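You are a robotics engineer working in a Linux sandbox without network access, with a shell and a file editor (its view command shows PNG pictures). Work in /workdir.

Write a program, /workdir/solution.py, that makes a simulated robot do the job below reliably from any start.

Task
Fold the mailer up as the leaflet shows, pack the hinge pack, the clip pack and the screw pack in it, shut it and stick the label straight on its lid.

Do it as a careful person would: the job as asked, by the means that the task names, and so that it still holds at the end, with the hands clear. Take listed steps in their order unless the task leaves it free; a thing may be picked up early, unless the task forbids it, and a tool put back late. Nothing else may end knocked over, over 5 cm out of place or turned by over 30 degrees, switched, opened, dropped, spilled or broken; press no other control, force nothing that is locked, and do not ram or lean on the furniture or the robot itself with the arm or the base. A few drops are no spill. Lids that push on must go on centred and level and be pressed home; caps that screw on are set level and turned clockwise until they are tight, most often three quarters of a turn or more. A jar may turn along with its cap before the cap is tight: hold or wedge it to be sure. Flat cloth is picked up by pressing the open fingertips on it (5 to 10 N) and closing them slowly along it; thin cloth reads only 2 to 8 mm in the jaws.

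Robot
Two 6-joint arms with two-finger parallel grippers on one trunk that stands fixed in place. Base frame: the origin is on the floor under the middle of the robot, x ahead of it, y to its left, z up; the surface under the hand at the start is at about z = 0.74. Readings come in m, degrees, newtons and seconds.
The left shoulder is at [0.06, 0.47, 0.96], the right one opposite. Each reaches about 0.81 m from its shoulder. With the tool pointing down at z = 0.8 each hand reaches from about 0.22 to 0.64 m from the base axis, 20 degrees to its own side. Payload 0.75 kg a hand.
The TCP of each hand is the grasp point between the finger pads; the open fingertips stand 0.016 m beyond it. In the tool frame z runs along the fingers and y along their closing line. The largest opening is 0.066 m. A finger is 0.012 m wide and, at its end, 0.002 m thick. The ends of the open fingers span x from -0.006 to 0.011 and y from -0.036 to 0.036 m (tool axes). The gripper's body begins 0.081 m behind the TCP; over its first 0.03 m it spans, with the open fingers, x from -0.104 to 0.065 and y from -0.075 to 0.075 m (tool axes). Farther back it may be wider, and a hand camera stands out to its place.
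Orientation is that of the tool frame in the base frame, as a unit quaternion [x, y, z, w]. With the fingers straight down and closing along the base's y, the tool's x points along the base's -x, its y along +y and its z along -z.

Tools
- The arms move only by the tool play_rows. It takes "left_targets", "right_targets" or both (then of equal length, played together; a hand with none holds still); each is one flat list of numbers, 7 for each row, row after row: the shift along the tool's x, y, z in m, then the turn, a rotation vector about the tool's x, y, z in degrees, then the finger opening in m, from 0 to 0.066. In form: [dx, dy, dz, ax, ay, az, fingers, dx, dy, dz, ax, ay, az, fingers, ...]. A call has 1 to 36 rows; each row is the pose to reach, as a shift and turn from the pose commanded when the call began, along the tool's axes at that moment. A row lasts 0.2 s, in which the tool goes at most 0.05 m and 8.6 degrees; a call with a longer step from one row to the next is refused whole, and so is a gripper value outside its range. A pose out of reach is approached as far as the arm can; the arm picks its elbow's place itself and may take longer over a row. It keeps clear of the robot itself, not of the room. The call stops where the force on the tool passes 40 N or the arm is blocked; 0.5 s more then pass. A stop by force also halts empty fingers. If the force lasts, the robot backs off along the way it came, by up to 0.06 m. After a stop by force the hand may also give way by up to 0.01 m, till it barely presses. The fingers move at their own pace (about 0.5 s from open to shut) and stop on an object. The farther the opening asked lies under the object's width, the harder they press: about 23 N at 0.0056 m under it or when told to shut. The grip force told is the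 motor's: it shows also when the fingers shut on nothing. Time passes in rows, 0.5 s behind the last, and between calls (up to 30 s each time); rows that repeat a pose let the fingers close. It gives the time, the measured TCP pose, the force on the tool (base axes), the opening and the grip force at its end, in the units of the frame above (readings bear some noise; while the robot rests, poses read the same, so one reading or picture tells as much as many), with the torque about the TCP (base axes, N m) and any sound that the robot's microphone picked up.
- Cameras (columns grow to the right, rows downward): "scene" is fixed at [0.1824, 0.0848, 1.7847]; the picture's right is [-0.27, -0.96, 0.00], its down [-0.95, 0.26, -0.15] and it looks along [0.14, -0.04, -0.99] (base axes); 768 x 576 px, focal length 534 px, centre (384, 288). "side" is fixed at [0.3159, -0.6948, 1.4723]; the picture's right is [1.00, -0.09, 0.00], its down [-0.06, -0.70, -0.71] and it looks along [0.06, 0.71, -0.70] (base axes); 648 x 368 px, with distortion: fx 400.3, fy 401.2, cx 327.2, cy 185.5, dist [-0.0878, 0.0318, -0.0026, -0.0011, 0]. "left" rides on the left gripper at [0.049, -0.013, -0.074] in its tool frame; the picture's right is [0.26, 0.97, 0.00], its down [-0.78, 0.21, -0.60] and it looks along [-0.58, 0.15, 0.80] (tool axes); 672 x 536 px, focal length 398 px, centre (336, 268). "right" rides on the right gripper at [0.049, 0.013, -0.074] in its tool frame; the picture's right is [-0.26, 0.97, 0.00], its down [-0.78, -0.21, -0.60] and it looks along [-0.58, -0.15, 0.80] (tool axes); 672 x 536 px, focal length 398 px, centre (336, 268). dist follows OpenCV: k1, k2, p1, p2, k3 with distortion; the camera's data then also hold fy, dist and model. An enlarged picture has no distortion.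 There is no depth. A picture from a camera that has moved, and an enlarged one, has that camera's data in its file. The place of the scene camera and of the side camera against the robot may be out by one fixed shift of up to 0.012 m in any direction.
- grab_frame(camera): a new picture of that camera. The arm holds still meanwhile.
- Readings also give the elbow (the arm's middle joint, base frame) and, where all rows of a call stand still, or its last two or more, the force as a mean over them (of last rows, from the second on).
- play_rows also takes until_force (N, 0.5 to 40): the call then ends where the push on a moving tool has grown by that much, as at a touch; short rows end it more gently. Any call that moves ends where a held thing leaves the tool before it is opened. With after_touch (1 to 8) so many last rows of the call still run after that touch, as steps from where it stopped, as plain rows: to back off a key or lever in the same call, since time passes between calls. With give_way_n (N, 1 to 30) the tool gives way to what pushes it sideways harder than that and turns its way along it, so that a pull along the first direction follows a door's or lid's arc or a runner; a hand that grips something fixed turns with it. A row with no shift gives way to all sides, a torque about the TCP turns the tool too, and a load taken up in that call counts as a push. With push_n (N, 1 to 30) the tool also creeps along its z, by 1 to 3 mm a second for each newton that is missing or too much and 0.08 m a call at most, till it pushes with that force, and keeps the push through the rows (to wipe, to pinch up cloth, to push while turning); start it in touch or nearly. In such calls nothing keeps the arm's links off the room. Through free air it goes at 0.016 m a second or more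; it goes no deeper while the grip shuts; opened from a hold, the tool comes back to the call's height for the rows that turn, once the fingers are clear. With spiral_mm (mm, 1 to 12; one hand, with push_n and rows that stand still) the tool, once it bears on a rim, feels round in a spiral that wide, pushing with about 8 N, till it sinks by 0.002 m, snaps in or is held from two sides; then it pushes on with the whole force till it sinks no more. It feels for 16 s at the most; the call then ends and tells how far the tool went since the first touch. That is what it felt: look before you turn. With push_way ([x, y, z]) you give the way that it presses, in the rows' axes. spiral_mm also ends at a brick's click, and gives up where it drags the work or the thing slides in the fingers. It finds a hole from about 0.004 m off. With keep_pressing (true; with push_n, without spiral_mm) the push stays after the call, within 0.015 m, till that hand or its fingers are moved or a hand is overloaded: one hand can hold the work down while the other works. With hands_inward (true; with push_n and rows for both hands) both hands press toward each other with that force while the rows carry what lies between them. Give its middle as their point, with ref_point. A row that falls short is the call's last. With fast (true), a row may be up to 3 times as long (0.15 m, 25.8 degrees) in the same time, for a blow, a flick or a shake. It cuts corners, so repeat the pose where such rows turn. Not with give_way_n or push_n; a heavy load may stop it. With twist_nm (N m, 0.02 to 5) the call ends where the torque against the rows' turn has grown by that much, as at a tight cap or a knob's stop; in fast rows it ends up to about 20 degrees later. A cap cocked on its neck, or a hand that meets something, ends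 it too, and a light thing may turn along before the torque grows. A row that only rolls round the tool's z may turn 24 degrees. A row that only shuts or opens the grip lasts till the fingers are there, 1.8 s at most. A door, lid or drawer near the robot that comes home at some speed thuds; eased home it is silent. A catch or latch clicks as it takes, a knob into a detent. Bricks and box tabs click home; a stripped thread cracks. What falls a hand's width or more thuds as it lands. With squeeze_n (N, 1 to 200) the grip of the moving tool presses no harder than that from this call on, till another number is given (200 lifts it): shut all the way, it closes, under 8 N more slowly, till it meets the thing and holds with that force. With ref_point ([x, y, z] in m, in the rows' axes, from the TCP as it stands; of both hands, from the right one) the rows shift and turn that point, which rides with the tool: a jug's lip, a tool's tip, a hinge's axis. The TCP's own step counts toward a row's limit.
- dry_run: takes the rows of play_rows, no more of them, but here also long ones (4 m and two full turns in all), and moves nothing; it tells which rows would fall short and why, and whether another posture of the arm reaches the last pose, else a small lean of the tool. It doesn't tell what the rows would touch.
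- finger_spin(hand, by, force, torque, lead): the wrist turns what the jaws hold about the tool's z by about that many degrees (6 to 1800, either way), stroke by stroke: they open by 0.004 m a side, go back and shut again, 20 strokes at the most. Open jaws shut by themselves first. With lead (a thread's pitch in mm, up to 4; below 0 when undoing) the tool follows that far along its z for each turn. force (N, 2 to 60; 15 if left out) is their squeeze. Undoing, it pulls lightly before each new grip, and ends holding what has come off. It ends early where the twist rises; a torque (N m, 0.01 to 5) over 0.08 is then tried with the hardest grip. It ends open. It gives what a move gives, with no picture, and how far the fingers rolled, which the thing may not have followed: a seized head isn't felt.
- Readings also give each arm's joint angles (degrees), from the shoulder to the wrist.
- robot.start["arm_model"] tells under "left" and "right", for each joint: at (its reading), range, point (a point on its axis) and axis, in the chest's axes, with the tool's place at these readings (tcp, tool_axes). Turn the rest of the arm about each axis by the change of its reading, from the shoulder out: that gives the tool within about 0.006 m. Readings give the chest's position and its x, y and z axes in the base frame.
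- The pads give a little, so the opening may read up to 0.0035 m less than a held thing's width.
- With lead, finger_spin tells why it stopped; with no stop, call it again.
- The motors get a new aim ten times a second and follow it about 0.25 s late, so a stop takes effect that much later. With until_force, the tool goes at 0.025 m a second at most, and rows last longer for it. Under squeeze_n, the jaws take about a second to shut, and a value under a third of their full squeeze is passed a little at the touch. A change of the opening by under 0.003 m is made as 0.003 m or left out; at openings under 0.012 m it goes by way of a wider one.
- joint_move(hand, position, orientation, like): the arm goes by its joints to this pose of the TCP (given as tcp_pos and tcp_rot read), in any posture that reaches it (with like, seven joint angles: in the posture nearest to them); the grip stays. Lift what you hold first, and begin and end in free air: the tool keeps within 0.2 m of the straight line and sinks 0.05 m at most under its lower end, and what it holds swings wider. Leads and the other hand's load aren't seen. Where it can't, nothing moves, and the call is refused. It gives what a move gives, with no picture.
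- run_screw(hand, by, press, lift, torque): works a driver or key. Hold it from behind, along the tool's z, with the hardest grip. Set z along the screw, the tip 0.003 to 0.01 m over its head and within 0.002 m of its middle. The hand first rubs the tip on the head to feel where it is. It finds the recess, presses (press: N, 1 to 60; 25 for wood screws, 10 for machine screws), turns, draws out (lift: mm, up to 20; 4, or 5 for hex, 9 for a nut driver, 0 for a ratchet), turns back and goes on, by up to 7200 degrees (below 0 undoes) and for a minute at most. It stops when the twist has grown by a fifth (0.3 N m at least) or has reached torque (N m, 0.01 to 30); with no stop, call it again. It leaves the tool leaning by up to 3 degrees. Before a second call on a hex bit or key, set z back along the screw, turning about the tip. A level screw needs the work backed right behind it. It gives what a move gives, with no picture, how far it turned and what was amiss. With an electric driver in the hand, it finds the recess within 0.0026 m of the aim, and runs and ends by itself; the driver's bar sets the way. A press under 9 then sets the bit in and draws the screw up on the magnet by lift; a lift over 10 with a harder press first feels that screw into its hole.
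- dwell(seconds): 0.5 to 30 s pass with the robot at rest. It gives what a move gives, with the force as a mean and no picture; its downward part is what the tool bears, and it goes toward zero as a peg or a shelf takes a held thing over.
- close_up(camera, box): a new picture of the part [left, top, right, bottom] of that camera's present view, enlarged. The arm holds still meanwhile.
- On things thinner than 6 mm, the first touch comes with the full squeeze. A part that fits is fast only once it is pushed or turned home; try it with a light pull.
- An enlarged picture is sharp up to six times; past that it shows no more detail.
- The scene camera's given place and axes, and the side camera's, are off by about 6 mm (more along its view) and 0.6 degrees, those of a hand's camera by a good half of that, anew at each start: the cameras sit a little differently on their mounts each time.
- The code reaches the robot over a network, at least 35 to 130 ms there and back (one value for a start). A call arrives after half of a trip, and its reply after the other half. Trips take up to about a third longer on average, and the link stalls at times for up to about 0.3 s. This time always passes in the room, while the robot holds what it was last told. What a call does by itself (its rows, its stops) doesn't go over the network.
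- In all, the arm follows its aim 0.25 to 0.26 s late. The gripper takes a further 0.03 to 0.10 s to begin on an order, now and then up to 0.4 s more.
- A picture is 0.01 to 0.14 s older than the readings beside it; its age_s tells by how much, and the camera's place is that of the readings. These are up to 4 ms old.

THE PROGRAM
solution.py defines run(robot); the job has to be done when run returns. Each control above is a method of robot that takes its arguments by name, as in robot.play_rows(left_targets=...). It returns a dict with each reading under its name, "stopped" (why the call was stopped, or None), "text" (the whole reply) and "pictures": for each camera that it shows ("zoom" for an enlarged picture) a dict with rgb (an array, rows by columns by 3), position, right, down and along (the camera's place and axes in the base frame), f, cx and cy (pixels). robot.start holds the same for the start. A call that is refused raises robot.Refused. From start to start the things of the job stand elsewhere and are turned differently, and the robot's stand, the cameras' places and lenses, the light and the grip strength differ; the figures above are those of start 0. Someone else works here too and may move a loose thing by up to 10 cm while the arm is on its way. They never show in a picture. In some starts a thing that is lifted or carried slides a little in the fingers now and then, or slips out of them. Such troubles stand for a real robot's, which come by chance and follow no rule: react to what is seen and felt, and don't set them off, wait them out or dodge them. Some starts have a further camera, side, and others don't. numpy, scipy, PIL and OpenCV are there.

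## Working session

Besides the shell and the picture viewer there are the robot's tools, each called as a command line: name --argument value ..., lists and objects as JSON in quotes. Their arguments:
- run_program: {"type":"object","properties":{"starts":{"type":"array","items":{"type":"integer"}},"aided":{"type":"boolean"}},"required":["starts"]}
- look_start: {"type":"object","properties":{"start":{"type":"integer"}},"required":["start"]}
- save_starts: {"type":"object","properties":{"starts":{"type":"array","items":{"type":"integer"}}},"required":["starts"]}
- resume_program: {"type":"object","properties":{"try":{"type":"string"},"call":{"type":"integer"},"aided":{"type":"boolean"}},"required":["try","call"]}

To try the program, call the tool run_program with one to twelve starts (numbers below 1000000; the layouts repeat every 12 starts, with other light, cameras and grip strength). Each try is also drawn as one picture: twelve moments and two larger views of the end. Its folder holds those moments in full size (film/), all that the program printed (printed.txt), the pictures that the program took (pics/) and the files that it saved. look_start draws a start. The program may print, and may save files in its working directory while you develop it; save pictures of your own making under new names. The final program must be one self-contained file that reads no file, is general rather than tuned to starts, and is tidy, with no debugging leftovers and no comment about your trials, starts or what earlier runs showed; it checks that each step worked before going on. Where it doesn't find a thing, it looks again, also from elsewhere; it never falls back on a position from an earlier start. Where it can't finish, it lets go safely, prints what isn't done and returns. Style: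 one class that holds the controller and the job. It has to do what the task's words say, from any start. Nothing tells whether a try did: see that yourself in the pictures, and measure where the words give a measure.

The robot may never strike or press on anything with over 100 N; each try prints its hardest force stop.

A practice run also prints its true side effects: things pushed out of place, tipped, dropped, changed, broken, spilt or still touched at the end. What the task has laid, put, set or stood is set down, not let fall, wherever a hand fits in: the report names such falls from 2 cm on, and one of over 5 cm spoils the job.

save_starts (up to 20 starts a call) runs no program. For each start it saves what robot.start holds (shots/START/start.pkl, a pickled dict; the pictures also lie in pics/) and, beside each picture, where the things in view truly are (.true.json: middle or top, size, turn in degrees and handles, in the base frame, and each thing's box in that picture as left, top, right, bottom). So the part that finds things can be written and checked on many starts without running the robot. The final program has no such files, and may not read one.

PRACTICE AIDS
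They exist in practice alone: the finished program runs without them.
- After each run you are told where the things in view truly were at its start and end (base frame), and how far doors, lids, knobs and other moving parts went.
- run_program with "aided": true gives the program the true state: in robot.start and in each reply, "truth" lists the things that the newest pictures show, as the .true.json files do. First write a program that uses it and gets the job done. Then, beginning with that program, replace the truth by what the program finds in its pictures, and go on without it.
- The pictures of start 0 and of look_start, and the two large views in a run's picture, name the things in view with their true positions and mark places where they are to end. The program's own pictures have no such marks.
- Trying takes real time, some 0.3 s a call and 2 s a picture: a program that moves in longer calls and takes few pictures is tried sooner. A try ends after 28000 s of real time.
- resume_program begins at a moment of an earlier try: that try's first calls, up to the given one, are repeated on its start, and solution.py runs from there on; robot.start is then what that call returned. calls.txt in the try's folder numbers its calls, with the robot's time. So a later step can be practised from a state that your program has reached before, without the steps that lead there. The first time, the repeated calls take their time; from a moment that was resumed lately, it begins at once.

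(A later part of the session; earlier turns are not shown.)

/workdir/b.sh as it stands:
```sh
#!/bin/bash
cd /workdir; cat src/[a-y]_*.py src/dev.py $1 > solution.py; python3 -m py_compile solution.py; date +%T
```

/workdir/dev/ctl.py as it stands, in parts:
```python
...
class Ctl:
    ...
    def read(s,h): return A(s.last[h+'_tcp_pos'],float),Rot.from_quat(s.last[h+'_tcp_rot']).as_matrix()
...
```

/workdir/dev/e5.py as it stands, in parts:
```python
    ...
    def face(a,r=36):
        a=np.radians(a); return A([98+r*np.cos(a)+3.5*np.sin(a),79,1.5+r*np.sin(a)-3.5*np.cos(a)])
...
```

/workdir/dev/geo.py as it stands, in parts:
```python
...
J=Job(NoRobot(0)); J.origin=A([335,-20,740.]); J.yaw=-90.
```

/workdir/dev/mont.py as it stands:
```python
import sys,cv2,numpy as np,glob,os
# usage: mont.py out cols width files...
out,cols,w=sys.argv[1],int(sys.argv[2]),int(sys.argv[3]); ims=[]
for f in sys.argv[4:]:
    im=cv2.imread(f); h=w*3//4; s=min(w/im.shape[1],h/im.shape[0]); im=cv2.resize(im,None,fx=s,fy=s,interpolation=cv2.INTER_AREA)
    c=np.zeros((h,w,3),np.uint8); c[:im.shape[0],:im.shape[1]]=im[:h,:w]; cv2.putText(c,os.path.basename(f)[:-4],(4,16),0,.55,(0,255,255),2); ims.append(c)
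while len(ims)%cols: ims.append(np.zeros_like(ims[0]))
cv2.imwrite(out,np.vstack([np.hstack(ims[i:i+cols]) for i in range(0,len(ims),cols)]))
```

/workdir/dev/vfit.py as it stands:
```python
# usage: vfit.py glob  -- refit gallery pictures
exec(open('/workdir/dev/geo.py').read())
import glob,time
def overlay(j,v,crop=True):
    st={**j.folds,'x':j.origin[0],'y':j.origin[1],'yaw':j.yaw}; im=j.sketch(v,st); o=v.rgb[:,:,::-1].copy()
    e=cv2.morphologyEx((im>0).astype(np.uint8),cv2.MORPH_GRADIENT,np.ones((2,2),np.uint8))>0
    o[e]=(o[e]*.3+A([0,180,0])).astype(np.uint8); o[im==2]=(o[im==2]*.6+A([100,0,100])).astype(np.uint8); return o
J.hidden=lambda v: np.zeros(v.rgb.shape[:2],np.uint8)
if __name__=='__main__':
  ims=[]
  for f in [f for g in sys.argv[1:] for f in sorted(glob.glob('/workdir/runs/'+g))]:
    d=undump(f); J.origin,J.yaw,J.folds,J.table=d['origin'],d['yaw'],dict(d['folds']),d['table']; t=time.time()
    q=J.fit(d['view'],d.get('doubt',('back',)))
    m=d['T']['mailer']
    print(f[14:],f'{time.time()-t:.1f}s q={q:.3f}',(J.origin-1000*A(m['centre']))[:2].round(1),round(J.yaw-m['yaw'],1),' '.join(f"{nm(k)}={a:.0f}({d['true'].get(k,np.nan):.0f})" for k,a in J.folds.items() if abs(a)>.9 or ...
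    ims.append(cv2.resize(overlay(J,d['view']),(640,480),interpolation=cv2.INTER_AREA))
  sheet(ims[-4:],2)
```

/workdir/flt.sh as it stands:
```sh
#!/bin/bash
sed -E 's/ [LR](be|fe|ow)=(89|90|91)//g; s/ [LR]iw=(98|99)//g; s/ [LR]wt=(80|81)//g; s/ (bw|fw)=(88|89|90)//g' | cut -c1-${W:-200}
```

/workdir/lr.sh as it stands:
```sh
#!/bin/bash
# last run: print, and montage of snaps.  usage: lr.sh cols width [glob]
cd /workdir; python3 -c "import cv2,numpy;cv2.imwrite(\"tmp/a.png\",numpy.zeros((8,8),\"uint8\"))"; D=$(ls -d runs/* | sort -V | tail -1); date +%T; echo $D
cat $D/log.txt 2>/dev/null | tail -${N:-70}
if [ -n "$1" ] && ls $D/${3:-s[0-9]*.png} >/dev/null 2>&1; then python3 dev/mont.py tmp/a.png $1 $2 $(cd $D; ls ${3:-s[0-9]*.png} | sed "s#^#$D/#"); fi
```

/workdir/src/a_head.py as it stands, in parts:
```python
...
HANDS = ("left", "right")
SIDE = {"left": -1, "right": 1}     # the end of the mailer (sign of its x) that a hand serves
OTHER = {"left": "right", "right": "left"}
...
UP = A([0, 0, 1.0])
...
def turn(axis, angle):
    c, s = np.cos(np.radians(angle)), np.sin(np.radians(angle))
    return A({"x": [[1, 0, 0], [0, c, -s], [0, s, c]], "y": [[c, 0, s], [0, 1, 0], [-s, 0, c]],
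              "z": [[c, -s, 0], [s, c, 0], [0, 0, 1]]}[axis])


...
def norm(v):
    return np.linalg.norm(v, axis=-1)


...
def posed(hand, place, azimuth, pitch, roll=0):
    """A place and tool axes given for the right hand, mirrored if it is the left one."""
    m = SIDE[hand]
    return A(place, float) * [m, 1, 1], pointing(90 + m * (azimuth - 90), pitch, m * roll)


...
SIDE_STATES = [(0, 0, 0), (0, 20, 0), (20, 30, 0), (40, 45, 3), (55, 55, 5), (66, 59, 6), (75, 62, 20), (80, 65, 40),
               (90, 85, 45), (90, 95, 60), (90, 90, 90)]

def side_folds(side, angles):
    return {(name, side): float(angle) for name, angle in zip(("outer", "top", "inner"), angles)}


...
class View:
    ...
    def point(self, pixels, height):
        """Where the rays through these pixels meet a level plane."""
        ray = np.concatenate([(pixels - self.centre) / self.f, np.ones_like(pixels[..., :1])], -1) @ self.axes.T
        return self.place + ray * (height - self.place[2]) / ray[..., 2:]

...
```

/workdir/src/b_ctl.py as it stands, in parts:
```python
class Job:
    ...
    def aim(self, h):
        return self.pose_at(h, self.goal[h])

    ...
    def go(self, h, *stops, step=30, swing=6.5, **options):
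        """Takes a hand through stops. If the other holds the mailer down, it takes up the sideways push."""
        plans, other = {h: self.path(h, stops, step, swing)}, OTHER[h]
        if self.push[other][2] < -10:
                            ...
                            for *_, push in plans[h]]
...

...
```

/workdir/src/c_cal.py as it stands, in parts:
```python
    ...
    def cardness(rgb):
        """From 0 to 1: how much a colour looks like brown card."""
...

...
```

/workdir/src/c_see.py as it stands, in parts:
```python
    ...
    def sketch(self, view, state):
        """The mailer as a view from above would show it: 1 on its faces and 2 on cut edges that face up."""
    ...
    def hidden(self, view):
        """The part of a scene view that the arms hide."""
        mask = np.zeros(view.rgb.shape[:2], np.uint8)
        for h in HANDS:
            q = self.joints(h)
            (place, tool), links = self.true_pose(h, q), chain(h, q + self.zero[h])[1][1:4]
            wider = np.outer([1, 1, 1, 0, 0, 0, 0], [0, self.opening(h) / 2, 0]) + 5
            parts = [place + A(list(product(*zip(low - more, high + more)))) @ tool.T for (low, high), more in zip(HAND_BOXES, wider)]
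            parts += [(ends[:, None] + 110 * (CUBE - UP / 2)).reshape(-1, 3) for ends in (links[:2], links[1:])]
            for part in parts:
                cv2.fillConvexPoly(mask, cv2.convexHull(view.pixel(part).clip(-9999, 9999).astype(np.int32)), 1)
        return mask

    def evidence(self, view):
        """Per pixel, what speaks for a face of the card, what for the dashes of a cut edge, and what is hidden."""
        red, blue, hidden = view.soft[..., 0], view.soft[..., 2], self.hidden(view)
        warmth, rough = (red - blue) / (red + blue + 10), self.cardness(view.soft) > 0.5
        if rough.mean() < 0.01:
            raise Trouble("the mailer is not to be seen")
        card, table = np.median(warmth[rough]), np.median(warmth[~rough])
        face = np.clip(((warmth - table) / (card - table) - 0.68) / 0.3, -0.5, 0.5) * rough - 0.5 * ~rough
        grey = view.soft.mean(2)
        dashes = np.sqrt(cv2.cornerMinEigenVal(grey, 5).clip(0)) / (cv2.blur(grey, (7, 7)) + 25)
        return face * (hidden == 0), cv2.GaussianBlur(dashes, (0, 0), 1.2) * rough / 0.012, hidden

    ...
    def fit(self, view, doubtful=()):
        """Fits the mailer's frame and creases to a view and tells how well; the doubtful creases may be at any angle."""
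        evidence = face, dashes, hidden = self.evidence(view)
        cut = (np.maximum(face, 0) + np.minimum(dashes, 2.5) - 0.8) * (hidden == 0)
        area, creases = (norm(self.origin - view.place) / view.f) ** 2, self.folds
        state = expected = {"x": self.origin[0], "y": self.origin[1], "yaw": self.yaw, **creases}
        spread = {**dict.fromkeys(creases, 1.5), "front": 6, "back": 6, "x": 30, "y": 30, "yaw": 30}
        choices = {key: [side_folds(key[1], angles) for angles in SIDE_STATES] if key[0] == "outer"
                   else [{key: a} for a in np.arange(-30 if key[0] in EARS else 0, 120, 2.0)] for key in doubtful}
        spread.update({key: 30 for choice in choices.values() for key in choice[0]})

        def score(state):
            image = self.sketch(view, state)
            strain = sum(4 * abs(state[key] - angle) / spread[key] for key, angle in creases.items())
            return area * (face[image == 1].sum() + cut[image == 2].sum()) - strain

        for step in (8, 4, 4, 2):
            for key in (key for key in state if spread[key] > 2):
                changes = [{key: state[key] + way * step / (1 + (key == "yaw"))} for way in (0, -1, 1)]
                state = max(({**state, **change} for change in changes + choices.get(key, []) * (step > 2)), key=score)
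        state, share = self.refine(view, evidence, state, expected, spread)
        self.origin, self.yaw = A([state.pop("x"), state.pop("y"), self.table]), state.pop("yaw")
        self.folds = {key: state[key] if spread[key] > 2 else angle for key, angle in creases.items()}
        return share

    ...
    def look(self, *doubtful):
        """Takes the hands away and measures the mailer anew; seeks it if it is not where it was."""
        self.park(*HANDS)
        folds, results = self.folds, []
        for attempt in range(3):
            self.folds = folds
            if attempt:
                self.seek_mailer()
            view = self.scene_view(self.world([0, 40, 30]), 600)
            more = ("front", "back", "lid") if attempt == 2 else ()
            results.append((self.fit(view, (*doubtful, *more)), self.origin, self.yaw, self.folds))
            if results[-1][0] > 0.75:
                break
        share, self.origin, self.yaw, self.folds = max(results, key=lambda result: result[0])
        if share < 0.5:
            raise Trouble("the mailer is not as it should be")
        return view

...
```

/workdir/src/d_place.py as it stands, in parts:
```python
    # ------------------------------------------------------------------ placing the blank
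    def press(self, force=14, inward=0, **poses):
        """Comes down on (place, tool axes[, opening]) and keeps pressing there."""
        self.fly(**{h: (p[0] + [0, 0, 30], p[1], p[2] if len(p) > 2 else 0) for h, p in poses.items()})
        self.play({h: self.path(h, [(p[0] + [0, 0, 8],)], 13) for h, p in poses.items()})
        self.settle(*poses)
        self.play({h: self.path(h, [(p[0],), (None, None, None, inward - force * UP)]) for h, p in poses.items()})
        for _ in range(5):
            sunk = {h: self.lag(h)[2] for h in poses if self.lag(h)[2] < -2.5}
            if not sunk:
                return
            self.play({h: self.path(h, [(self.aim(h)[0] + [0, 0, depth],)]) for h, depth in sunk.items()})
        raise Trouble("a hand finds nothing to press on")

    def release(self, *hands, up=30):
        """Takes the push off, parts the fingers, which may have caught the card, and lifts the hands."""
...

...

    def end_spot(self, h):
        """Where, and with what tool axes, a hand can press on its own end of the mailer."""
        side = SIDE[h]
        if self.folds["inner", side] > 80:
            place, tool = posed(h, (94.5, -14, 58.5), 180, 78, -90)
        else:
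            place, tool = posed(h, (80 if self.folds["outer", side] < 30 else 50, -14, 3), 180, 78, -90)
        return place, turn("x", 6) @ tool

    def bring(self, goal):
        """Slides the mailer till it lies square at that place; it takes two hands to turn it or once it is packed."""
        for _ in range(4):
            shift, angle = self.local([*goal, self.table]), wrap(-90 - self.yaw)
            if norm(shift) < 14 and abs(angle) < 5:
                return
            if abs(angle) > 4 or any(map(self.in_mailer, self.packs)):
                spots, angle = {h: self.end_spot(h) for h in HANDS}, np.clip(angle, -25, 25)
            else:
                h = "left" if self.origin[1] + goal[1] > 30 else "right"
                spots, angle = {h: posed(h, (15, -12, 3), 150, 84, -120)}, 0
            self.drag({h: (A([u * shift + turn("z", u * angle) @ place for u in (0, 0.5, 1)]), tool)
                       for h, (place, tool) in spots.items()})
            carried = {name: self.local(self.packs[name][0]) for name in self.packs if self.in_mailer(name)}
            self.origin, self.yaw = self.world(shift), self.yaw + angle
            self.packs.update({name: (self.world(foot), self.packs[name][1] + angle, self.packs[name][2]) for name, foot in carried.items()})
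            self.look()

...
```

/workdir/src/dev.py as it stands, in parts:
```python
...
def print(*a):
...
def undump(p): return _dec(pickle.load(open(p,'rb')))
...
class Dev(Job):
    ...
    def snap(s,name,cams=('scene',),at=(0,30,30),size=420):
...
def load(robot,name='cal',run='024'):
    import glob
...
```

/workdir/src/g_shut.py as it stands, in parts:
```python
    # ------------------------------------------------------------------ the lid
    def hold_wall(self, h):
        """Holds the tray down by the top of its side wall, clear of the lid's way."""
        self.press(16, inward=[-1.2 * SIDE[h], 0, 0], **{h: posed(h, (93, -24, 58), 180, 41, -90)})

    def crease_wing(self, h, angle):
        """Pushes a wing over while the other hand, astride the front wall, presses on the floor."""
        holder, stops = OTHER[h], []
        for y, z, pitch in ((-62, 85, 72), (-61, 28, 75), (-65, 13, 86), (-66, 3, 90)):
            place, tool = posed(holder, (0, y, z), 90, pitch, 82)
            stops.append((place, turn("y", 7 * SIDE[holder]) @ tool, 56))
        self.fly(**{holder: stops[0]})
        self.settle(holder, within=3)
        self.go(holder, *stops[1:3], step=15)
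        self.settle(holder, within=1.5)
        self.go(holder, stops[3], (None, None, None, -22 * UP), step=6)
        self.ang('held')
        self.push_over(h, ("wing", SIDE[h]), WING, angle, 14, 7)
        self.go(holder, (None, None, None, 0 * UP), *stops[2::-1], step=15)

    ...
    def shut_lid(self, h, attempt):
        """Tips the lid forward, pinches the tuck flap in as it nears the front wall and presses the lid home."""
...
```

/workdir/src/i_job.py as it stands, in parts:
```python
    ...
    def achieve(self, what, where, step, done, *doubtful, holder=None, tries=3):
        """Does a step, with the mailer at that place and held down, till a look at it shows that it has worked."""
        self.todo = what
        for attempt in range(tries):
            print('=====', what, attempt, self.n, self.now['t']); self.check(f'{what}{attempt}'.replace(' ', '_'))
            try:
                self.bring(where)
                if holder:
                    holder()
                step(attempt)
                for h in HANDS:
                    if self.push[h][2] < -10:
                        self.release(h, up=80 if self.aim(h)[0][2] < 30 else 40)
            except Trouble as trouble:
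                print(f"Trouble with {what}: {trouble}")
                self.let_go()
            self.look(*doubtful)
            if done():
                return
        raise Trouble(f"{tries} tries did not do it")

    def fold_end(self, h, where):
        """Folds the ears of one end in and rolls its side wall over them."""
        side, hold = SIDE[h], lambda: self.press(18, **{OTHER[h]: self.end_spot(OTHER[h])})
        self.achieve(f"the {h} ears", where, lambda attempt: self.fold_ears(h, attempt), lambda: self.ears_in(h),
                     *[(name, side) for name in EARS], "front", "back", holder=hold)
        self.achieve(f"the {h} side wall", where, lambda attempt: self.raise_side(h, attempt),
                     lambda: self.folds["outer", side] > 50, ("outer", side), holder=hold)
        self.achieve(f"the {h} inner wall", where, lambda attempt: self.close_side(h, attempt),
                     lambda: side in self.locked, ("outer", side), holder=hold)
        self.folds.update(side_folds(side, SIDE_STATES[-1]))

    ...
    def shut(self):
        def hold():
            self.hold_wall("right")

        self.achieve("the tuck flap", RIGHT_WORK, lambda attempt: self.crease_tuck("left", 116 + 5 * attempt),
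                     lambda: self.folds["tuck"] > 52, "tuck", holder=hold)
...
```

```bash
cd /workdir && N=90 ./lr.sh 3 480 | ./flt.sh
```

```text
11:14:24
runs/082_start4
load (0.10000000000002274, '/workdir/runs/070_start4/ck_wingR.pkl')
locate hinge pack (array([380.23,  -5.72, 739.87]), np.float64(-7.980630062688383), array([70, 42, 17])) 80.38126600282908
True
locate clip pack (array([394.5 ,  89.44, 739.87]), np.float64(-1.7036884607285019), array([70, 36, 17])) 39.73117213896675
True
locate screw pack (array([385.32,  42.78, 739.87]), np.float64(-0.9475970110347741), array([55, 36, 17])) 10.937579235760781
True
===== shutting the lid 0 611 919.5
== checkpoint shutting_the_lid0 call 611 t=919.5
  ## rest box [-6. -1.  2.] 2 tilt 0  bw=91 Llidwing=88 lid=47 Riw=96 Rlidwing=89 Rwt=83 tuckflap=66
  ## pinched box [-5.  0.  1.] 2 tilt 0  Llidwing=88 lid=53 Riw=96 Rlidwing=89 Rwt=83 tuckflap=118
STOP 634 stopped in row 2 (left hand): the held thing left the tool; the commanded pose is now the measured one
  ## 54 box [-5.  0.  1.] 2 tilt 0  Llidwing=88 lid=61 Riw=96 Rlidwing=89 Rwt=83 tuckflap=118
  ## 61 box [-5.  0.  1.] 2 tilt 0  Llidwing=88 lid=67 Riw=96 Rlidwing=89 Rwt=83 tuckflap=119
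  ## 66 box [-5.  0.  1.] 2 tilt 0  Llidwing=88 lid=72 Riw=96 Rlidwing=89 Rwt=83 tuckflap=118
  ## 70 box [-5.  0.  1.] 2 tilt 0  Llidwing=88 lid=72 Riw=96 Rlidwing=89 Rwt=83 tuckflap=112
  ## shut box [-5.  0.  1.] 2 tilt 0  Llidwing=89 lid=92 Riw=96 Rlidwing=89 Rwt=83 tuckflap=88
  ## look box [-4.  2.  1.] 1 tilt 0  Llidwing=89 lid=92 Rwt=83 tuckflap=88
     fit 0.989 [377.5  40.6] -90.6 front=92(89) back=91 lid=74(92)
===== shutting the lid 1 652 989.3
== checkpoint shutting_the_lid1 call 652 t=989.3
  ## rest box [-4.  2.  1.] 1 tilt 0  bw=91 Llidwing=89 lid=91 Riw=92 Rlidwing=89 Rwt=87 tuckflap=88
  ## pinched box [-4.  2.  1.] 1 tilt 0  bw=91 Llidwing=89 lid=91 Riw=86 Rlidwing=89 Rwt=94 tuckflap=88
  ## 54 box [-4.  2.  1.] 1 tilt 0  bw=91 Llidwing=89 lid=91 Riw=86 Rlidwing=89 Rwt=95 tuckflap=88
  ## 61 box [-4.  2.  1.] 1 tilt 0  bw=91 Llidwing=89 lid=91 Riw=86 Rlidwing=89 Rwt=95 tuckflap=88
  ## 66 box [-4.  2.  1.] 1 tilt 0  bw=91 Llidwing=89 lid=91 Riw=86 Rlidwing=89 Rwt=95 tuckflap=88
  ## 70 box [-4.  2.  1.] 1 tilt 0  bw=91 Llidwing=89 lid=91 Riw=86 Rlidwing=89 Rwt=95 tuckflap=88
  ## shut box [-4.  2.  1.] 1 tilt 0  bw=91 Llidwing=89 lid=92 Riw=85 Rlidwing=89 Rwt=95 tuckflap=88
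  ## look box [ 192. -123.  100.] 160 tilt 90  bw=91 Llidwing=88 lid=91 Riw=96 Rlidwing=89 Rwt=84 tuckflap=88
     fit 0.0 [377.5  40.6] -90.6 front=92(89) back=91(91) lid=90(91)
  ## look box [ 641. -609.  100.] 160 tilt 90  bw=91 Llidwing=88 lid=91 Riw=96 Rlidwing=89 Rwt=84 tuckflap=88
     fit 0.279 [868.9 485. ] -90.6 front=94(89) back=91(91) lid=90(91)
  ## look box [ 626. -610.  100.] 160 tilt 90  bw=91 Llidwing=88 lid=91 Riw=96 Rlidwing=89 Rwt=84 tuckflap=88
     fit 0.273 [869.  470.4] -90.6 front=78(89) back=87(91) lid=92(91)
Traceback (most recent call last):
  File "solution.py", line 1775, in run
    try: main(robot)
  File "solution.py", line 1817, in main
    j.achieve("shutting the lid", RIGHT_WORK, lambda attempt: j.shut_lid("left", attempt), lambda: j.folds["lid"] > 78, "lid", holder=lambda: j.hold_wall('right
  File "solution.py", line 1656, in achieve
    self.look(*doubtful)
  File "solution.py", line 929, in look
    raise Trouble("the mailer is not as it should be")
<run_path>.Trouble: the mailer is not as it should be
```

View /workdir/tmp/a.png

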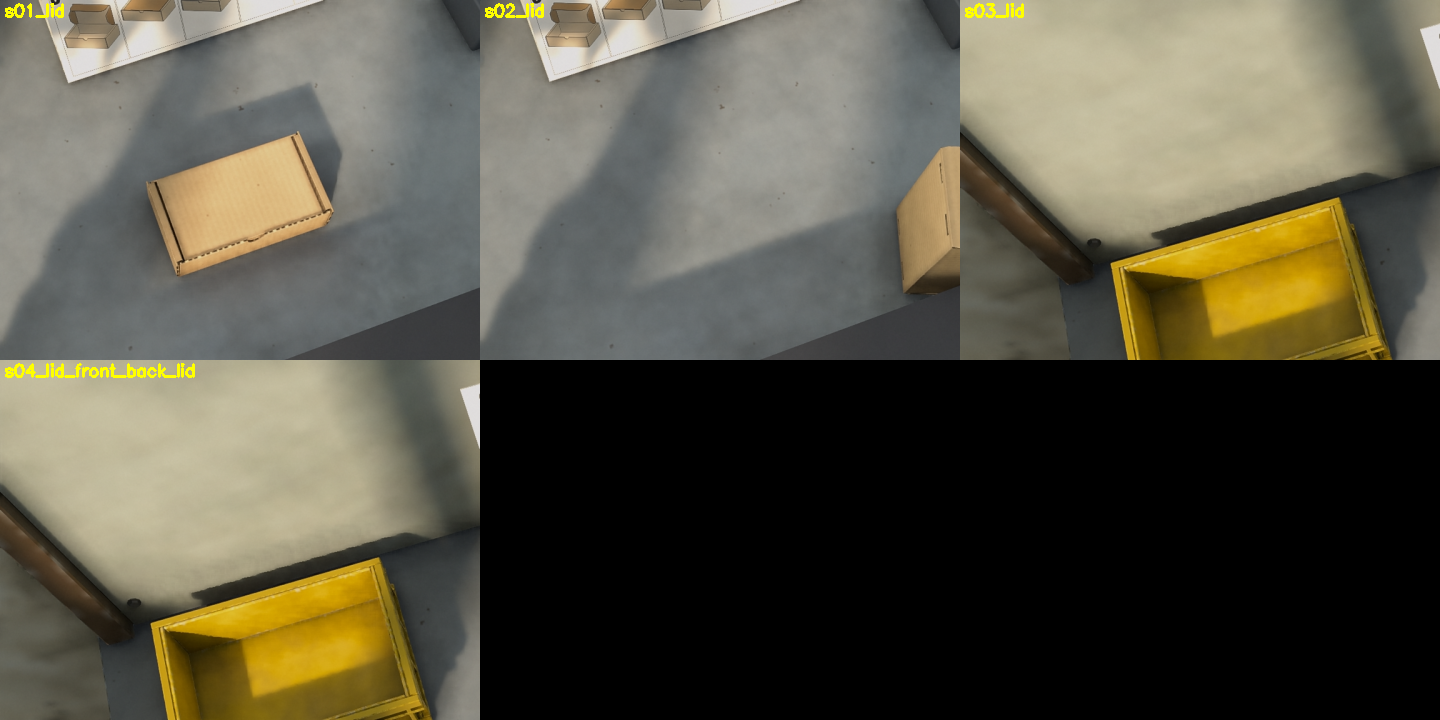

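```bash
cd /workdir && ls runs/082_start4 runs/082_start4/film; tail -32 runs/082_start4/calls.txt | cut -c1-220
```

```text
runs/082_start4:
calls.txt
ck_shutting_the_lid0.pkl
ck_shutting_the_lid1.pkl
film
film.png
g01_lid.pkl
g02_lid.pkl
g03_lid.pkl
g04_lid_front_back_lid.pkl
log.txt
pics
printed.txt
s01_lid.png
s02_lid.png
s03_lid.png
s04_lid_front_back_lid.png
solution.py

runs/082_start4/film:
00_920s.png
01_920s.png
02_922s.png
03_961s.png
04_965s.png
05_978s.png
06_1003s.png
07_1014s.png
08_1016s.png
09_1038s.png
10_1040s.png
11_1043s.png
660 1002.8 s grab_frame
661 1003.8 s play_rows
662 1004.9 s play_rows
663 1005.9 s play_rows
664 1006.9 s play_rows
665 1008.0 s play_rows
666 1009.0 s play_rows
667 1010.0 s play_rows
668 1011.5 s play_rows
669 1011.6 s grab_frame
670 1012.6 s play_rows
671 1012.6 s grab_frame
672 1013.6 s play_rows
673 1013.7 s grab_frame
674 1014.7 s play_rows
675 1014.8 s grab_frame
676 1015.7 s play_rows
677 1015.8 s grab_frame
678 1018.8 s play_rows
679 1027.3 s dwell
680 1027.4 s grab_frame
681 1030.0 s play_rows
682 1032.8 s play_rows
683 1036.9 s play_rows
684 1037.0 s close_up
685 1038.0 s grab_frame
686 1038.1 s grab_frame
687 1038.7 s close_up
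688 1039.8 s grab_frame
689 1040.0 s grab_frame
690 1040.5 s close_up
691 1042.8 s grab_frame
```

View /workdir/runs/082_start4/film.png

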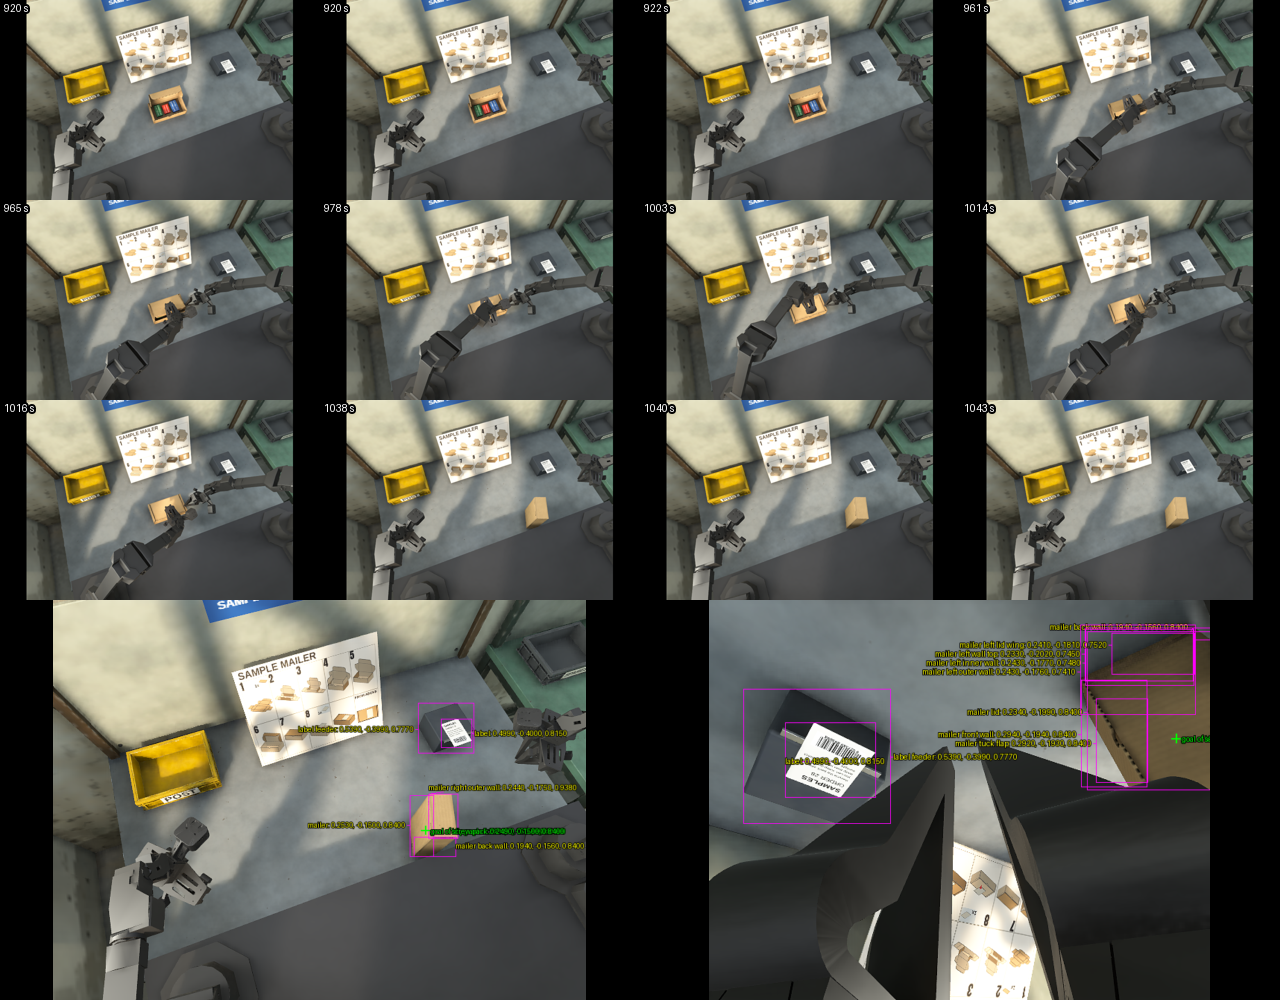

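```bash
cd /workdir && cat > dev/e37.py <<'E'
def main(robot):
    j=load(robot,'shutting_the_lid1','082'); j.trace=1
    j.hold_wall('right'); S=lambda n: j.snap(n,cams=('side','right'),at=(93,-24,58),size=110)
    S('held')
    j.shut_lid('left',1); S('done')
    j.go('right',(None,None,None,0*UP),(None,)); S('off')
    j.go('right',(None,None,10),(None,)); S('open')
    j.go('right',(j.aim('right')[0]+15*UP,)); S('up')
    j.go('right',(j.aim('right')[0]+25*UP,)); S('up2')
E
./b.sh dev/e37.py
```

```text
11:15:12
```

resume_program --try "082_start4" --call 652 --aided true

```text
start 4: the program ran to its end; ended at 1036 s after 46 calls; force stops 0; side effects: pk mailer right roll is still touched; picture: runs/083_start4/film.png
truly, at the start (base frame, m): mailer middle [0.445, 0.052, 0.741], turned 132.0 degrees; hinge pack middle [0.326, 0.297, 0.748], turned 48.0 degrees; mailer inside top [0.442, 0.049, 0.743], turned 132.0 degrees; clip pack middle [0.466, 0.257, 0.748], turned -32.0 degrees; screw pack middle [0.52, 0.369, 0.748], turned -151.0 degrees; label middle [0.499, -0.4, 0.815], turned -89.0 degrees; mailer right inner wall middle [0.32, 0.191, 0.741], turned to 0.0 degrees (shut 90.0, open 0.0); mailer right wall top middle [0.34, 0.169, 0.741], turned to 0.0 degrees (shut 90.0, open 0.0); mailer lid middle [0.324, -0.056, 0.741], turned to -0.0 degrees (shut 90.0, open 0.0); mailer right outer wall middle [0.361, 0.146, 0.741], turned to -0.0 degrees (shut 90.0, open 0.0); mailer back wall middle [0.384, -0.002, 0.741], turned to -0.0 degrees (shut 90.0, open 0.0); mailer right front ear middle [0.425, 0.194, 0.741], turned to -0.0 degrees (shut 90.0, open 0.0); mailer left lid wing middle [0.395, -0.136, 0.741], turned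 to 0.0 degrees (shut 90.0, open 0.0); mailer tuck flap middle [0.268, -0.107, 0.741], turned to -0.0 degrees (shut 90.0, open 0.0); mailer left back ear middle [0.464, -0.09, 0.741], turned to 0.0 degrees (shut 90.0, open 0.0); mailer right lid wing middle [0.252, 0.023, 0.741], turned to 0.0 degrees (shut 90.0, open 0.0)
truly, at the end (base frame, m): mailer middle [0.385, 0.029, 0.76], turned -92.0 degrees; clip pack middle [0.394, 0.083, 0.76], turned 178.0 degrees; screw pack middle [0.388, 0.036, 0.769], turned 178.0 degrees; label middle [0.499, -0.4, 0.815], turned -89.0 degrees; mailer right wall top middle [0.382, -0.054, 0.832], turned to 87.9 degrees (shut 90.0, open 0.0); mailer right lid wing middle [0.382, -0.051, 0.809], turned to 89.2 degrees (shut 90.0, open 0.0); mailer right outer wall middle [0.381, -0.063, 0.806], turned to 89.5 degrees (shut 90.0, open 0.0); mailer right inner wall middle [0.382, -0.055, 0.805], turned to 91.3 degrees (shut 90.0, open 0.0); mailer lid middle [0.386, 0.039, 0.812], turned to 91.4 degrees (shut 90.0, open 0.0); mailer front wall middle [0.331, 0.036, 0.787], turned to 89.4 degrees (shut 90.0, open 0.0); mailer tuck flap middle [0.334, 0.036, 0.786], turned to 88.1 degrees (shut 90.0, open 0.0); mailer left wall top middle [0.389, 0.133, 0.797], turned to 80.8 degrees (shut 90.0, open 0.0); mailer back wall middle [0.439, 0.032, 0.787], turned to 91.0 degrees (shut 90.0, open 0.0); mailer left lid wing middle [0.389, 0.121, 0.776], turned to 88.9 degrees (shut 90.0, open 0.0); mailer left inner wall middle [0.389, 0.124, 0.771], turned to 98.4 degrees (shut 90.0, open 0.0); mailer left outer wall middle [0.389, 0.131, 0.769], turned to 89.6 degrees (shut 90.0, open 0.0)
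truly, parts that move: mailer right inner wall turns from 90 (shut) to 0 (open) degrees: 0 at the start, 0 to 97.2 on the way, 91.3 at the end; mailer right wall top turns from 90 (shut) to 0 (open) degrees: 0 at the start, 0 to 87.9 on the way, 87.9 at the end; mailer lid turns from 90 (shut) to 0 (open) degrees: -0 at the start, -1.4 to 91.5 on the way, 91.4 at the end; mailer right outer wall turns from 90 (shut) to 0 (open) degrees: -0 at the start, -0 to 90 on the way, 89.5 at the end; mailer back wall turns from 90 (shut) to 0 (open) degrees: -0 at the start, -0 to 91.4 on the way, 91 at the end; mailer right front ear turns from 90 (shut) to 0 (open) degrees: -0 at the start, -0 to 89.7 on the way, 89.7 at the end; mailer left lid wing turns from 90 (shut) to 0 (open) degrees: 0 at the start, 0 to 88.9 on the way, 88.9 at the end; mailer tuck flap turns from 90 (shut) to 0 (open) degrees: -0 at the start, -0 to 118.9 on the way, 88.1 at the end
```

```bash
cd /workdir && N=90 ./lr.sh 4 400 | ./flt.sh
```

```text
11:18:57
runs/083_start4
load (1.2000000000000455, '/workdir/runs/082_start4/ck_shutting_the_lid1.pkl')
   654 t=995.5 r p=[ 93.  -24.9  65.1] e=[ 0.  -0.9 -0.9] F=[0. 0. 0.] op=0
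   655 t=996.3 r p=[ 92.6 -24.8  65.6] e=[-0.4 -0.8 -0.4] F=[0. 0. 0.] op=0
   656 t=997.0 r p=[ 93.2 -24.2  65.3] e=[ 0.2 -0.2 -0.7] F=[0. 0. 0.] op=0
   657 t=998.9 r p=[ 93.8 -23.8  56.8] e=[ 0.8  0.2 -1.2] F=[ -1.2   0.  -16. ] op=0
  ## held box [-4.  2.  1.] 1 tilt 0  bw=91 Llidwing=89 lid=92 Riw=96 Rlidwing=89 Rwt=83 tuckflap=88
   661 t=1002.5 l p=[  7.7 -35.2 135. ] e=[ 1.  -0.8  0.9] F=[0. 0. 0.] op=66 | r p=[ 93.8 -23.7  56.6] e=[ 0.8  0.3 -1.4] F=[ -1.2   0.  -16. ] op=0
   662 t=1003.9 l p=[  7.3 -26.3 114.4] e=[1.  0.1 3.6] F=[ 0.  -0.2 -0.3] op=66 | r p=[ 93.9 -23.8  56.7] e=[ 0.9  0.2 -1.3] F=[ -1.2   0.2 -16. ] op=0
  ## rest box [-4.  2.  1.] 1 tilt 0  bw=91 Llidwing=89 lid=91 Riw=94 Rlidwing=89 Rwt=86 tuckflap=88
   664 t=1005.0 l p=[  8.3 -28.9 107.5] e=[ 1.2 -1.7  0.4] F=[ 0.  -0.2 -0.4] op=66 | r p=[ 93.9 -23.7  56.6] e=[ 0.9  0.3 -1.4] F=[ -1.2   0.2 -16. ] op=0
   665 t=1006.1 l p=[  8.8 -27.2 104.6] e=[ 1.1 -1.5  0.1] F=[ 0.  -0.2 -0.4] op=62 | r p=[ 93.9 -23.8  56.6] e=[ 0.9  0.2 -1.4] F=[ -1.2   0.2 -16. ] op=0
   666 t=1007.1 l p=[  9.6 -25.7 102.3] e=[ 1.3 -2.   0.1] F=[ 0.  -0.2 -0.4] op=58 | r p=[ 93.9 -23.8  56.6] e=[ 0.9  0.2 -1.4] F=[ -1.2   0.2 -16. ] op=0
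   667 t=1008.2 l p=[  9.7 -22.6 100.3] e=[ 0.9 -1.   0.2] F=[ 0.  -0.2 -0.4] op=54 | r p=[ 93.8 -23.8  56.6] e=[ 0.8  0.2 -1.4] F=[ -1.2   0.2 -16. ] op=0
   668 t=1009.4 l p=[  9.7 -20.2  98.6] e=[ 0.5 -1.2  0.2] F=[ 0.  -0.2 -0.4] op=49 | r p=[ 93.8 -23.8  56.6] e=[ 0.8  0.2 -1.4] F=[ -1.2   0.2 -16. ] op=0
   669 t=1010.3 l p=[ 10.9 -18.3  96.9] e=[ 1.4 -1.9 -0.2] F=[ 0.  -0.2 -0.4] op=45 | r p=[ 93.8 -23.8  56.6] e=[ 0.8  0.2 -1.4] F=[ -1.2   0.2 -16. ] op=0
   670 t=1011.3 l p=[ 10.7 -15.9  96.3] e=[ 0.9 -2.6  0.2] F=[ 0.  -0.2 -0.4] op=40 | r p=[ 93.8 -23.8  56.6] e=[ 0.8  0.2 -1.4] F=[ -1.2   0.2 -16. ] op=0
   671 t=1012.7 l p=[ 10.5 -11.9  96.2] e=[ 0.6 -1.5  0.6] F=[ 0.  -0.2 -0.4] op=35 | r p=[ 93.8 -23.8  56.6] e=[ 0.8  0.2 -1.4] F=[ -1.2   0.2 -16. ] op=0
  ## pinched box [-4.  2.  1.] 1 tilt 0  bw=91 Llidwing=89 lid=91 Riw=94 Rlidwing=89 Rwt=86 tuckflap=88
   673 t=1013.7 l p=[ 10.3 -17.1  85.4] e=[-0.  -2.5 -2.3] F=[ 0.  -0.2 -1. ] op=35 | r p=[ 93.8 -23.8  56.6] e=[ 0.8  0.2 -1.4] F=[ -1.2   0.2 -16. ] op=0
  ## 54 box [-4.  2.  1.] 1 tilt 0  bw=91 Llidwing=89 lid=91 Riw=94 Rlidwing=89 Rwt=86 tuckflap=88
   675 t=1014.7 l p=[ 10.3 -21.2  75.5] e=[-0.4 -3.3 -3.8] F=[ 0.  -0.2 -1.6] op=35 | r p=[ 93.8 -23.8  56.6] e=[ 0.8  0.2 -1.4] F=[ -1.2   0.2 -16. ] op=0
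  ## 61 box [-4.  2.  1.] 1 tilt 0  bw=91 Llidwing=89 lid=91 Riw=94 Rlidwing=89 Rwt=86 tuckflap=88
   677 t=1015.9 l p=[  9.6 -23.5  68.7] e=[-1.4 -2.8 -4.1] F=[ 0.  -0.2 -2. ] op=35 | r p=[ 93.8 -23.8  56.6] e=[ 0.8  0.2 -1.4] F=[ -1.2   0.2 -16. ] op=0
  ## 66 box [-4.  2.  1.] 1 tilt 0  bw=91 Llidwing=89 lid=91 Riw=94 Rlidwing=89 Rwt=86 tuckflap=88
   679 t=1016.9 l p=[  9.  -22.6  69.3] e=[-2.4  1.5  2.2] F=[ 0.  -0.2 -2.3] op=40 | r p=[ 93.9 -23.7  56.6] e=[ 0.9  0.3 -1.4] F=[ -1.2   0.2 -16. ] op=0
  ## 70 box [-4.  2.  1.] 1 tilt 0  bw=91 Llidwing=89 lid=92 Riw=93 Rlidwing=89 Rwt=86 tuckflap=88
   681 t=1020.0 l p=[  1.2 -45.3  51.8] e=[-7.7 -2.6 -2.3] F=[  0.   0. -14.] op=58 | r p=[ 93.4 -23.4  56.4] e=[ 0.4  0.6 -1.6] F=[ -1.2   0.  -16. ] op=0
  ## shut box [-4.  2.  1.] 1 tilt 0  bw=91 Llidwing=89 lid=92 Riw=93 Rlidwing=89 Rwt=86 tuckflap=88
   684 t=1031.2 l p=[  8.6 -42.9 104.2] e=[-0.4 -0.3  0.1] F=[0. 0. 0.] op=58 | r p=[ 93.7 -23.5  56.4] e=[ 0.7  0.5 -1.6] F=[ -1.2   0.  -16. ] op=0
  ## done box [-4.  2.  1.] 1 tilt 0  bw=91 Llidwing=89 lid=92 Riw=93 Rlidwing=89 Rwt=87 tuckflap=88
   687 t=1033.1 r p=[ 91.7 -22.9  57.8] e=[-1.3  1.1 -0.2] F=[0. 0. 0.] op=0
  ## off box [-6.  5.  2.] -1 tilt 1  bw=91 Llidwing=89 lid=92 Riw=93 Rlidwing=89 Rwt=87 tuckflap=88
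   690 t=1034.3 r p=[ 90.2 -22.5  60.6] e=[-2.8  1.5  2.6] F=[0. 0. 0.] op=10
  ## open box [-3.  6.  1.] -1 tilt 0  bw=91 Llidwing=89 lid=92 Riw=92 Rlidwing=89 Rwt=88 tuckflap=88
   693 t=1035.2 r p=[ 91.7 -22.7  72.1] e=[-1.3  1.3 -0.9] F=[0. 0. 0.] op=10
  ## up box [2. 6. 8.] -1 tilt 3  bw=91 Llidwing=89 lid=92 Riw=92 Rlidwing=89 Rwt=88 tuckflap=88
   696 t=1036.2 r p=[ 92.6 -22.2  96.3] e=[-0.4  1.8 -1.7] F=[0. 0. 0.] op=10
  ## up2 box [11.  8. 20.] -1 tilt 11  bw=91 Llidwing=89 lid=91 Riw=91 Rlidwing=89 Rwt=88 tuckflap=88
```

View /workdir/tmp/a.png

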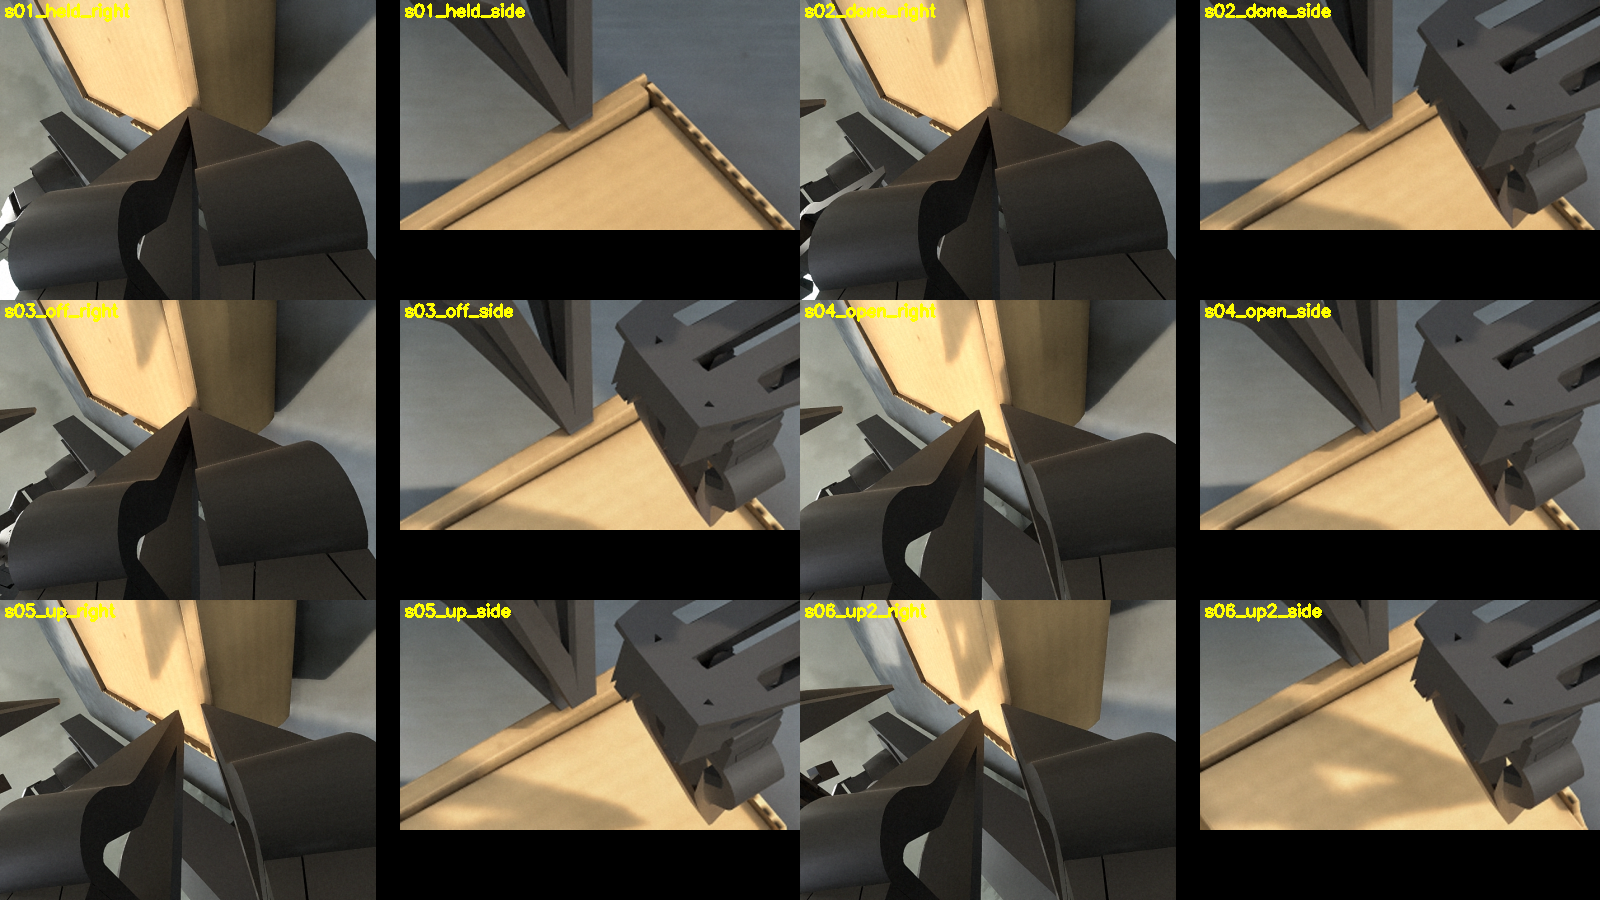

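```bash
cd /workdir && python3 - <<'E'
def sub(p,a,b,n=1):
    s=open(p).read(); assert a in s,(p,a); open(p,'w').write(s.replace(a,b,n))
s=open('src/d_place.py').read()
a=s.index('    def end_spot'); b=s.index('    def bring')
s=s[:a]+'''    def end_spot(self, h):
        """Where, and with what tool axes, shut fingers can press on their own end of the mailer.

        A fingertip would dig into a rolled wall, so the finger lies flat on that."""
        if self.folds["inner", SIDE[h]] > 80:
            return posed(h, (92.5, -24, 61), 180, 21, -90)
        place, tool = posed(h, (80 if self.folds["outer", SIDE[h]] < 30 else 50, -14, 3), 180, 78, -90)
        return place, turn("x", 6) @ tool

    def hold_end(self, h):
        """Holds the mailer down at the hand's own end: by its floor, astride the wall there, unless it is packed."""
        if self.folds["inner", SIDE[h]] <= 80:
            self.press(18, **{h: self.end_spot(h)})
        elif any(map(self.in_mailer, self.packs)):
            self.press(14, inward=[-1.2 * SIDE[h], 0, 0], **{h: self.end_spot(h)})
        else:
            place, tool = posed(h, (103, -14, 3), 180, 90, -90)
            self.press(20, height=75, **{h: (place, turn("x", 6) @ tool, 60)})

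'''+s[b:]
open('src/d_place.py','w').write(s)
sub('src/d_place.py','def press(self, force=14, inward=0, **poses):','def press(self, force, inward=0, height=30, **poses):')
sub('src/d_place.py','(p[0] + [0, 0, 30], p[1]','(p[0] + height * UP, p[1]')
s=open('src/g_shut.py').read()
a=s.index('    def hold_wall'); b=s.index('    def crease_wing')
open('src/g_shut.py','w').write(s[:a]+s[b:])
s=open('src/i_job.py').read()
s=s.replace("                    holder()\n","                    self.hold_end(holder)\n").replace("holder=hold)","holder=OTHER[h])",3).replace("holder=hold)",'holder="right")')
s=s.replace("        side, hold = SIDE[h], lambda: self.press(18, **{OTHER[h]: self.end_spot(OTHER[h])})\n","        side = SIDE[h]\n")
s=s.replace('''        def hold():
            self.hold_wall("right")

''','')
s=s.replace('''                for h in HANDS:
                    if self.push[h][2] < -10:
                        self.release(h, up=80 if self.aim(h)[0][2] < 30 else 40)
''','''                if holder:
                    self.release(holder, up=max(40, 85 - self.aim(holder)[0][2]))
''')
open('src/i_job.py','w').write(s)
sub('src/a_head.py','''def side_folds(''','''# How lid and tuck flap may stand once the flap is creased, from upright to shut.
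LID_STATES = [{"lid": lid, "tuck": tuck} for lid in range(0, 65, 4) for tuck in (60, 70)] + [{"lid": 90, "tuck": 88}]


def side_folds(''')
sub('src/c_see.py','''        choices = {key: [side_folds(key[1], angles) for angles in SIDE_STATES] if key[0] == "outer"
''','''        choices = {key: [side_folds(key[1], angles) for angles in SIDE_STATES] if key[0] == "outer"
                   else LID_STATES if key == "lid"
''')
sub('src/c_see.py','''        warmth, rough = (red - blue) / (red + blue + 10), self.cardness(view.soft) > 0.5
        if rough.mean() < 0.01:
''','''        ground = view.point(np.moveaxis(np.indices(red.shape)[::-1], 0, -1).astype(float), self.table)
        warmth = (red - blue) / (red + blue + 10)
        rough = (self.cardness(view.soft) > 0.5) & (abs(ground[..., :2] - [400, 0]) < [250, 480]).all(-1)
        if rough.mean() < 0.003:
''')
sub('src/c_see.py','''more = ("front", "back", "lid") if attempt == 2 else ()''','''more = ("front", "back") if attempt == 2 else ()''')
E
cat > tmp/t_lid.py <<'E'
exec(open('/workdir/dev/vfit.py').read().split("if __name__")[0])
for f in ['082_start4/g01_lid.pkl','073_start4/g06_look.pkl','076_start4/g04_look.pkl','072_start4/g06_look.pkl','070_start4/g02_look.pkl']:
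    d=undump('/workdir/runs/'+f); J.origin,J.yaw,J.folds,J.table=d['origin'],d['yaw'],dict(d['folds']),d['table']; J.folds.update(lid=90.,tuck=88.)
    v=d['view']; face,dashes,hidden=J.evidence(v); cut=(np.maximum(face,0)+np.minimum(dashes,2.5)-.8); area=(norm(J.origin-v.place)/v.f)**2
    q=J.fit(v,('lid',)); print(f,round(q,2),round(J.folds['lid']),round(J.folds['tuck']),d['true'].get('lid'),d['true'].get('tuck'))
    st={"x": J.origin[0], "y": J.origin[1], "yaw": J.yaw, **J.folds}
    print('   ',[(l,t,round(area*(lambda im:face[im==1].sum()+cut[im==2].sum())(J.sketch(v,{**st,'lid':l,'tuck':t})))) for l,t in ((90,88),(82,88),(74,88),(66,88),(60,60),(52,60),(47,66),(30,66),(10,66),(0,66))])
E
python3 tmp/t_lid.py
```

```text
082_start4/g01_lid.pkl 0.99 76 87 91.5 88.0
    [(90, 88, 13246), (82, 88, 13016), (74, 88, 13021), (66, 88, 13028), (60, 60, 12717), (52, 60, 13015), (47, 66, 13015), (30, 66, 13376), (10, 66, 11402), (0, 66, 9456)]
073_start4/g06_look.pkl 0.99 63 88 84.0 95.0
    [(90, 88, 12960), (82, 88, 12924), (74, 88, 12926), (66, 88, 12932), (60, 60, 12438), (52, 60, 12902), (47, 66, 12894), (30, 66, 13195), (10, 66, 11487), (0, 66, 9515)]
076_start4/g04_look.pkl 0.99 73 86 91.4 88.1
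    [(90, 88, 13240), (82, 88, 12995), (74, 88, 12999), (66, 88, 13004), (60, 60, 12671), (52, 60, 12999), (47, 66, 13008), (30, 66, 13394), (10, 66, 11482), (0, 66, 9523)]
072_start4/g06_look.pkl 0.7 70 61 10.2 62.6
    [(90, 88, 4625), (82, 88, 4629), (74, 88, 4634), (66, 88, 4635), (60, 60, 5281), (52, 60, 4640), (47, 66, 4702), (30, 66, 5031), (10, 66, 3559), (0, 66, 1281)]
070_start4/g02_look.pkl 0.96 -2 59 -1.4 65.7
    [(90, 88, 4339), (82, 88, 4343), (74, 88, 4347), (66, 88, 4357), (60, 60, 4286), (52, 60, 4344), (47, 66, 4899), (30, 66, 4933), (10, 66, 7543), (0, 66, 9341)]
```

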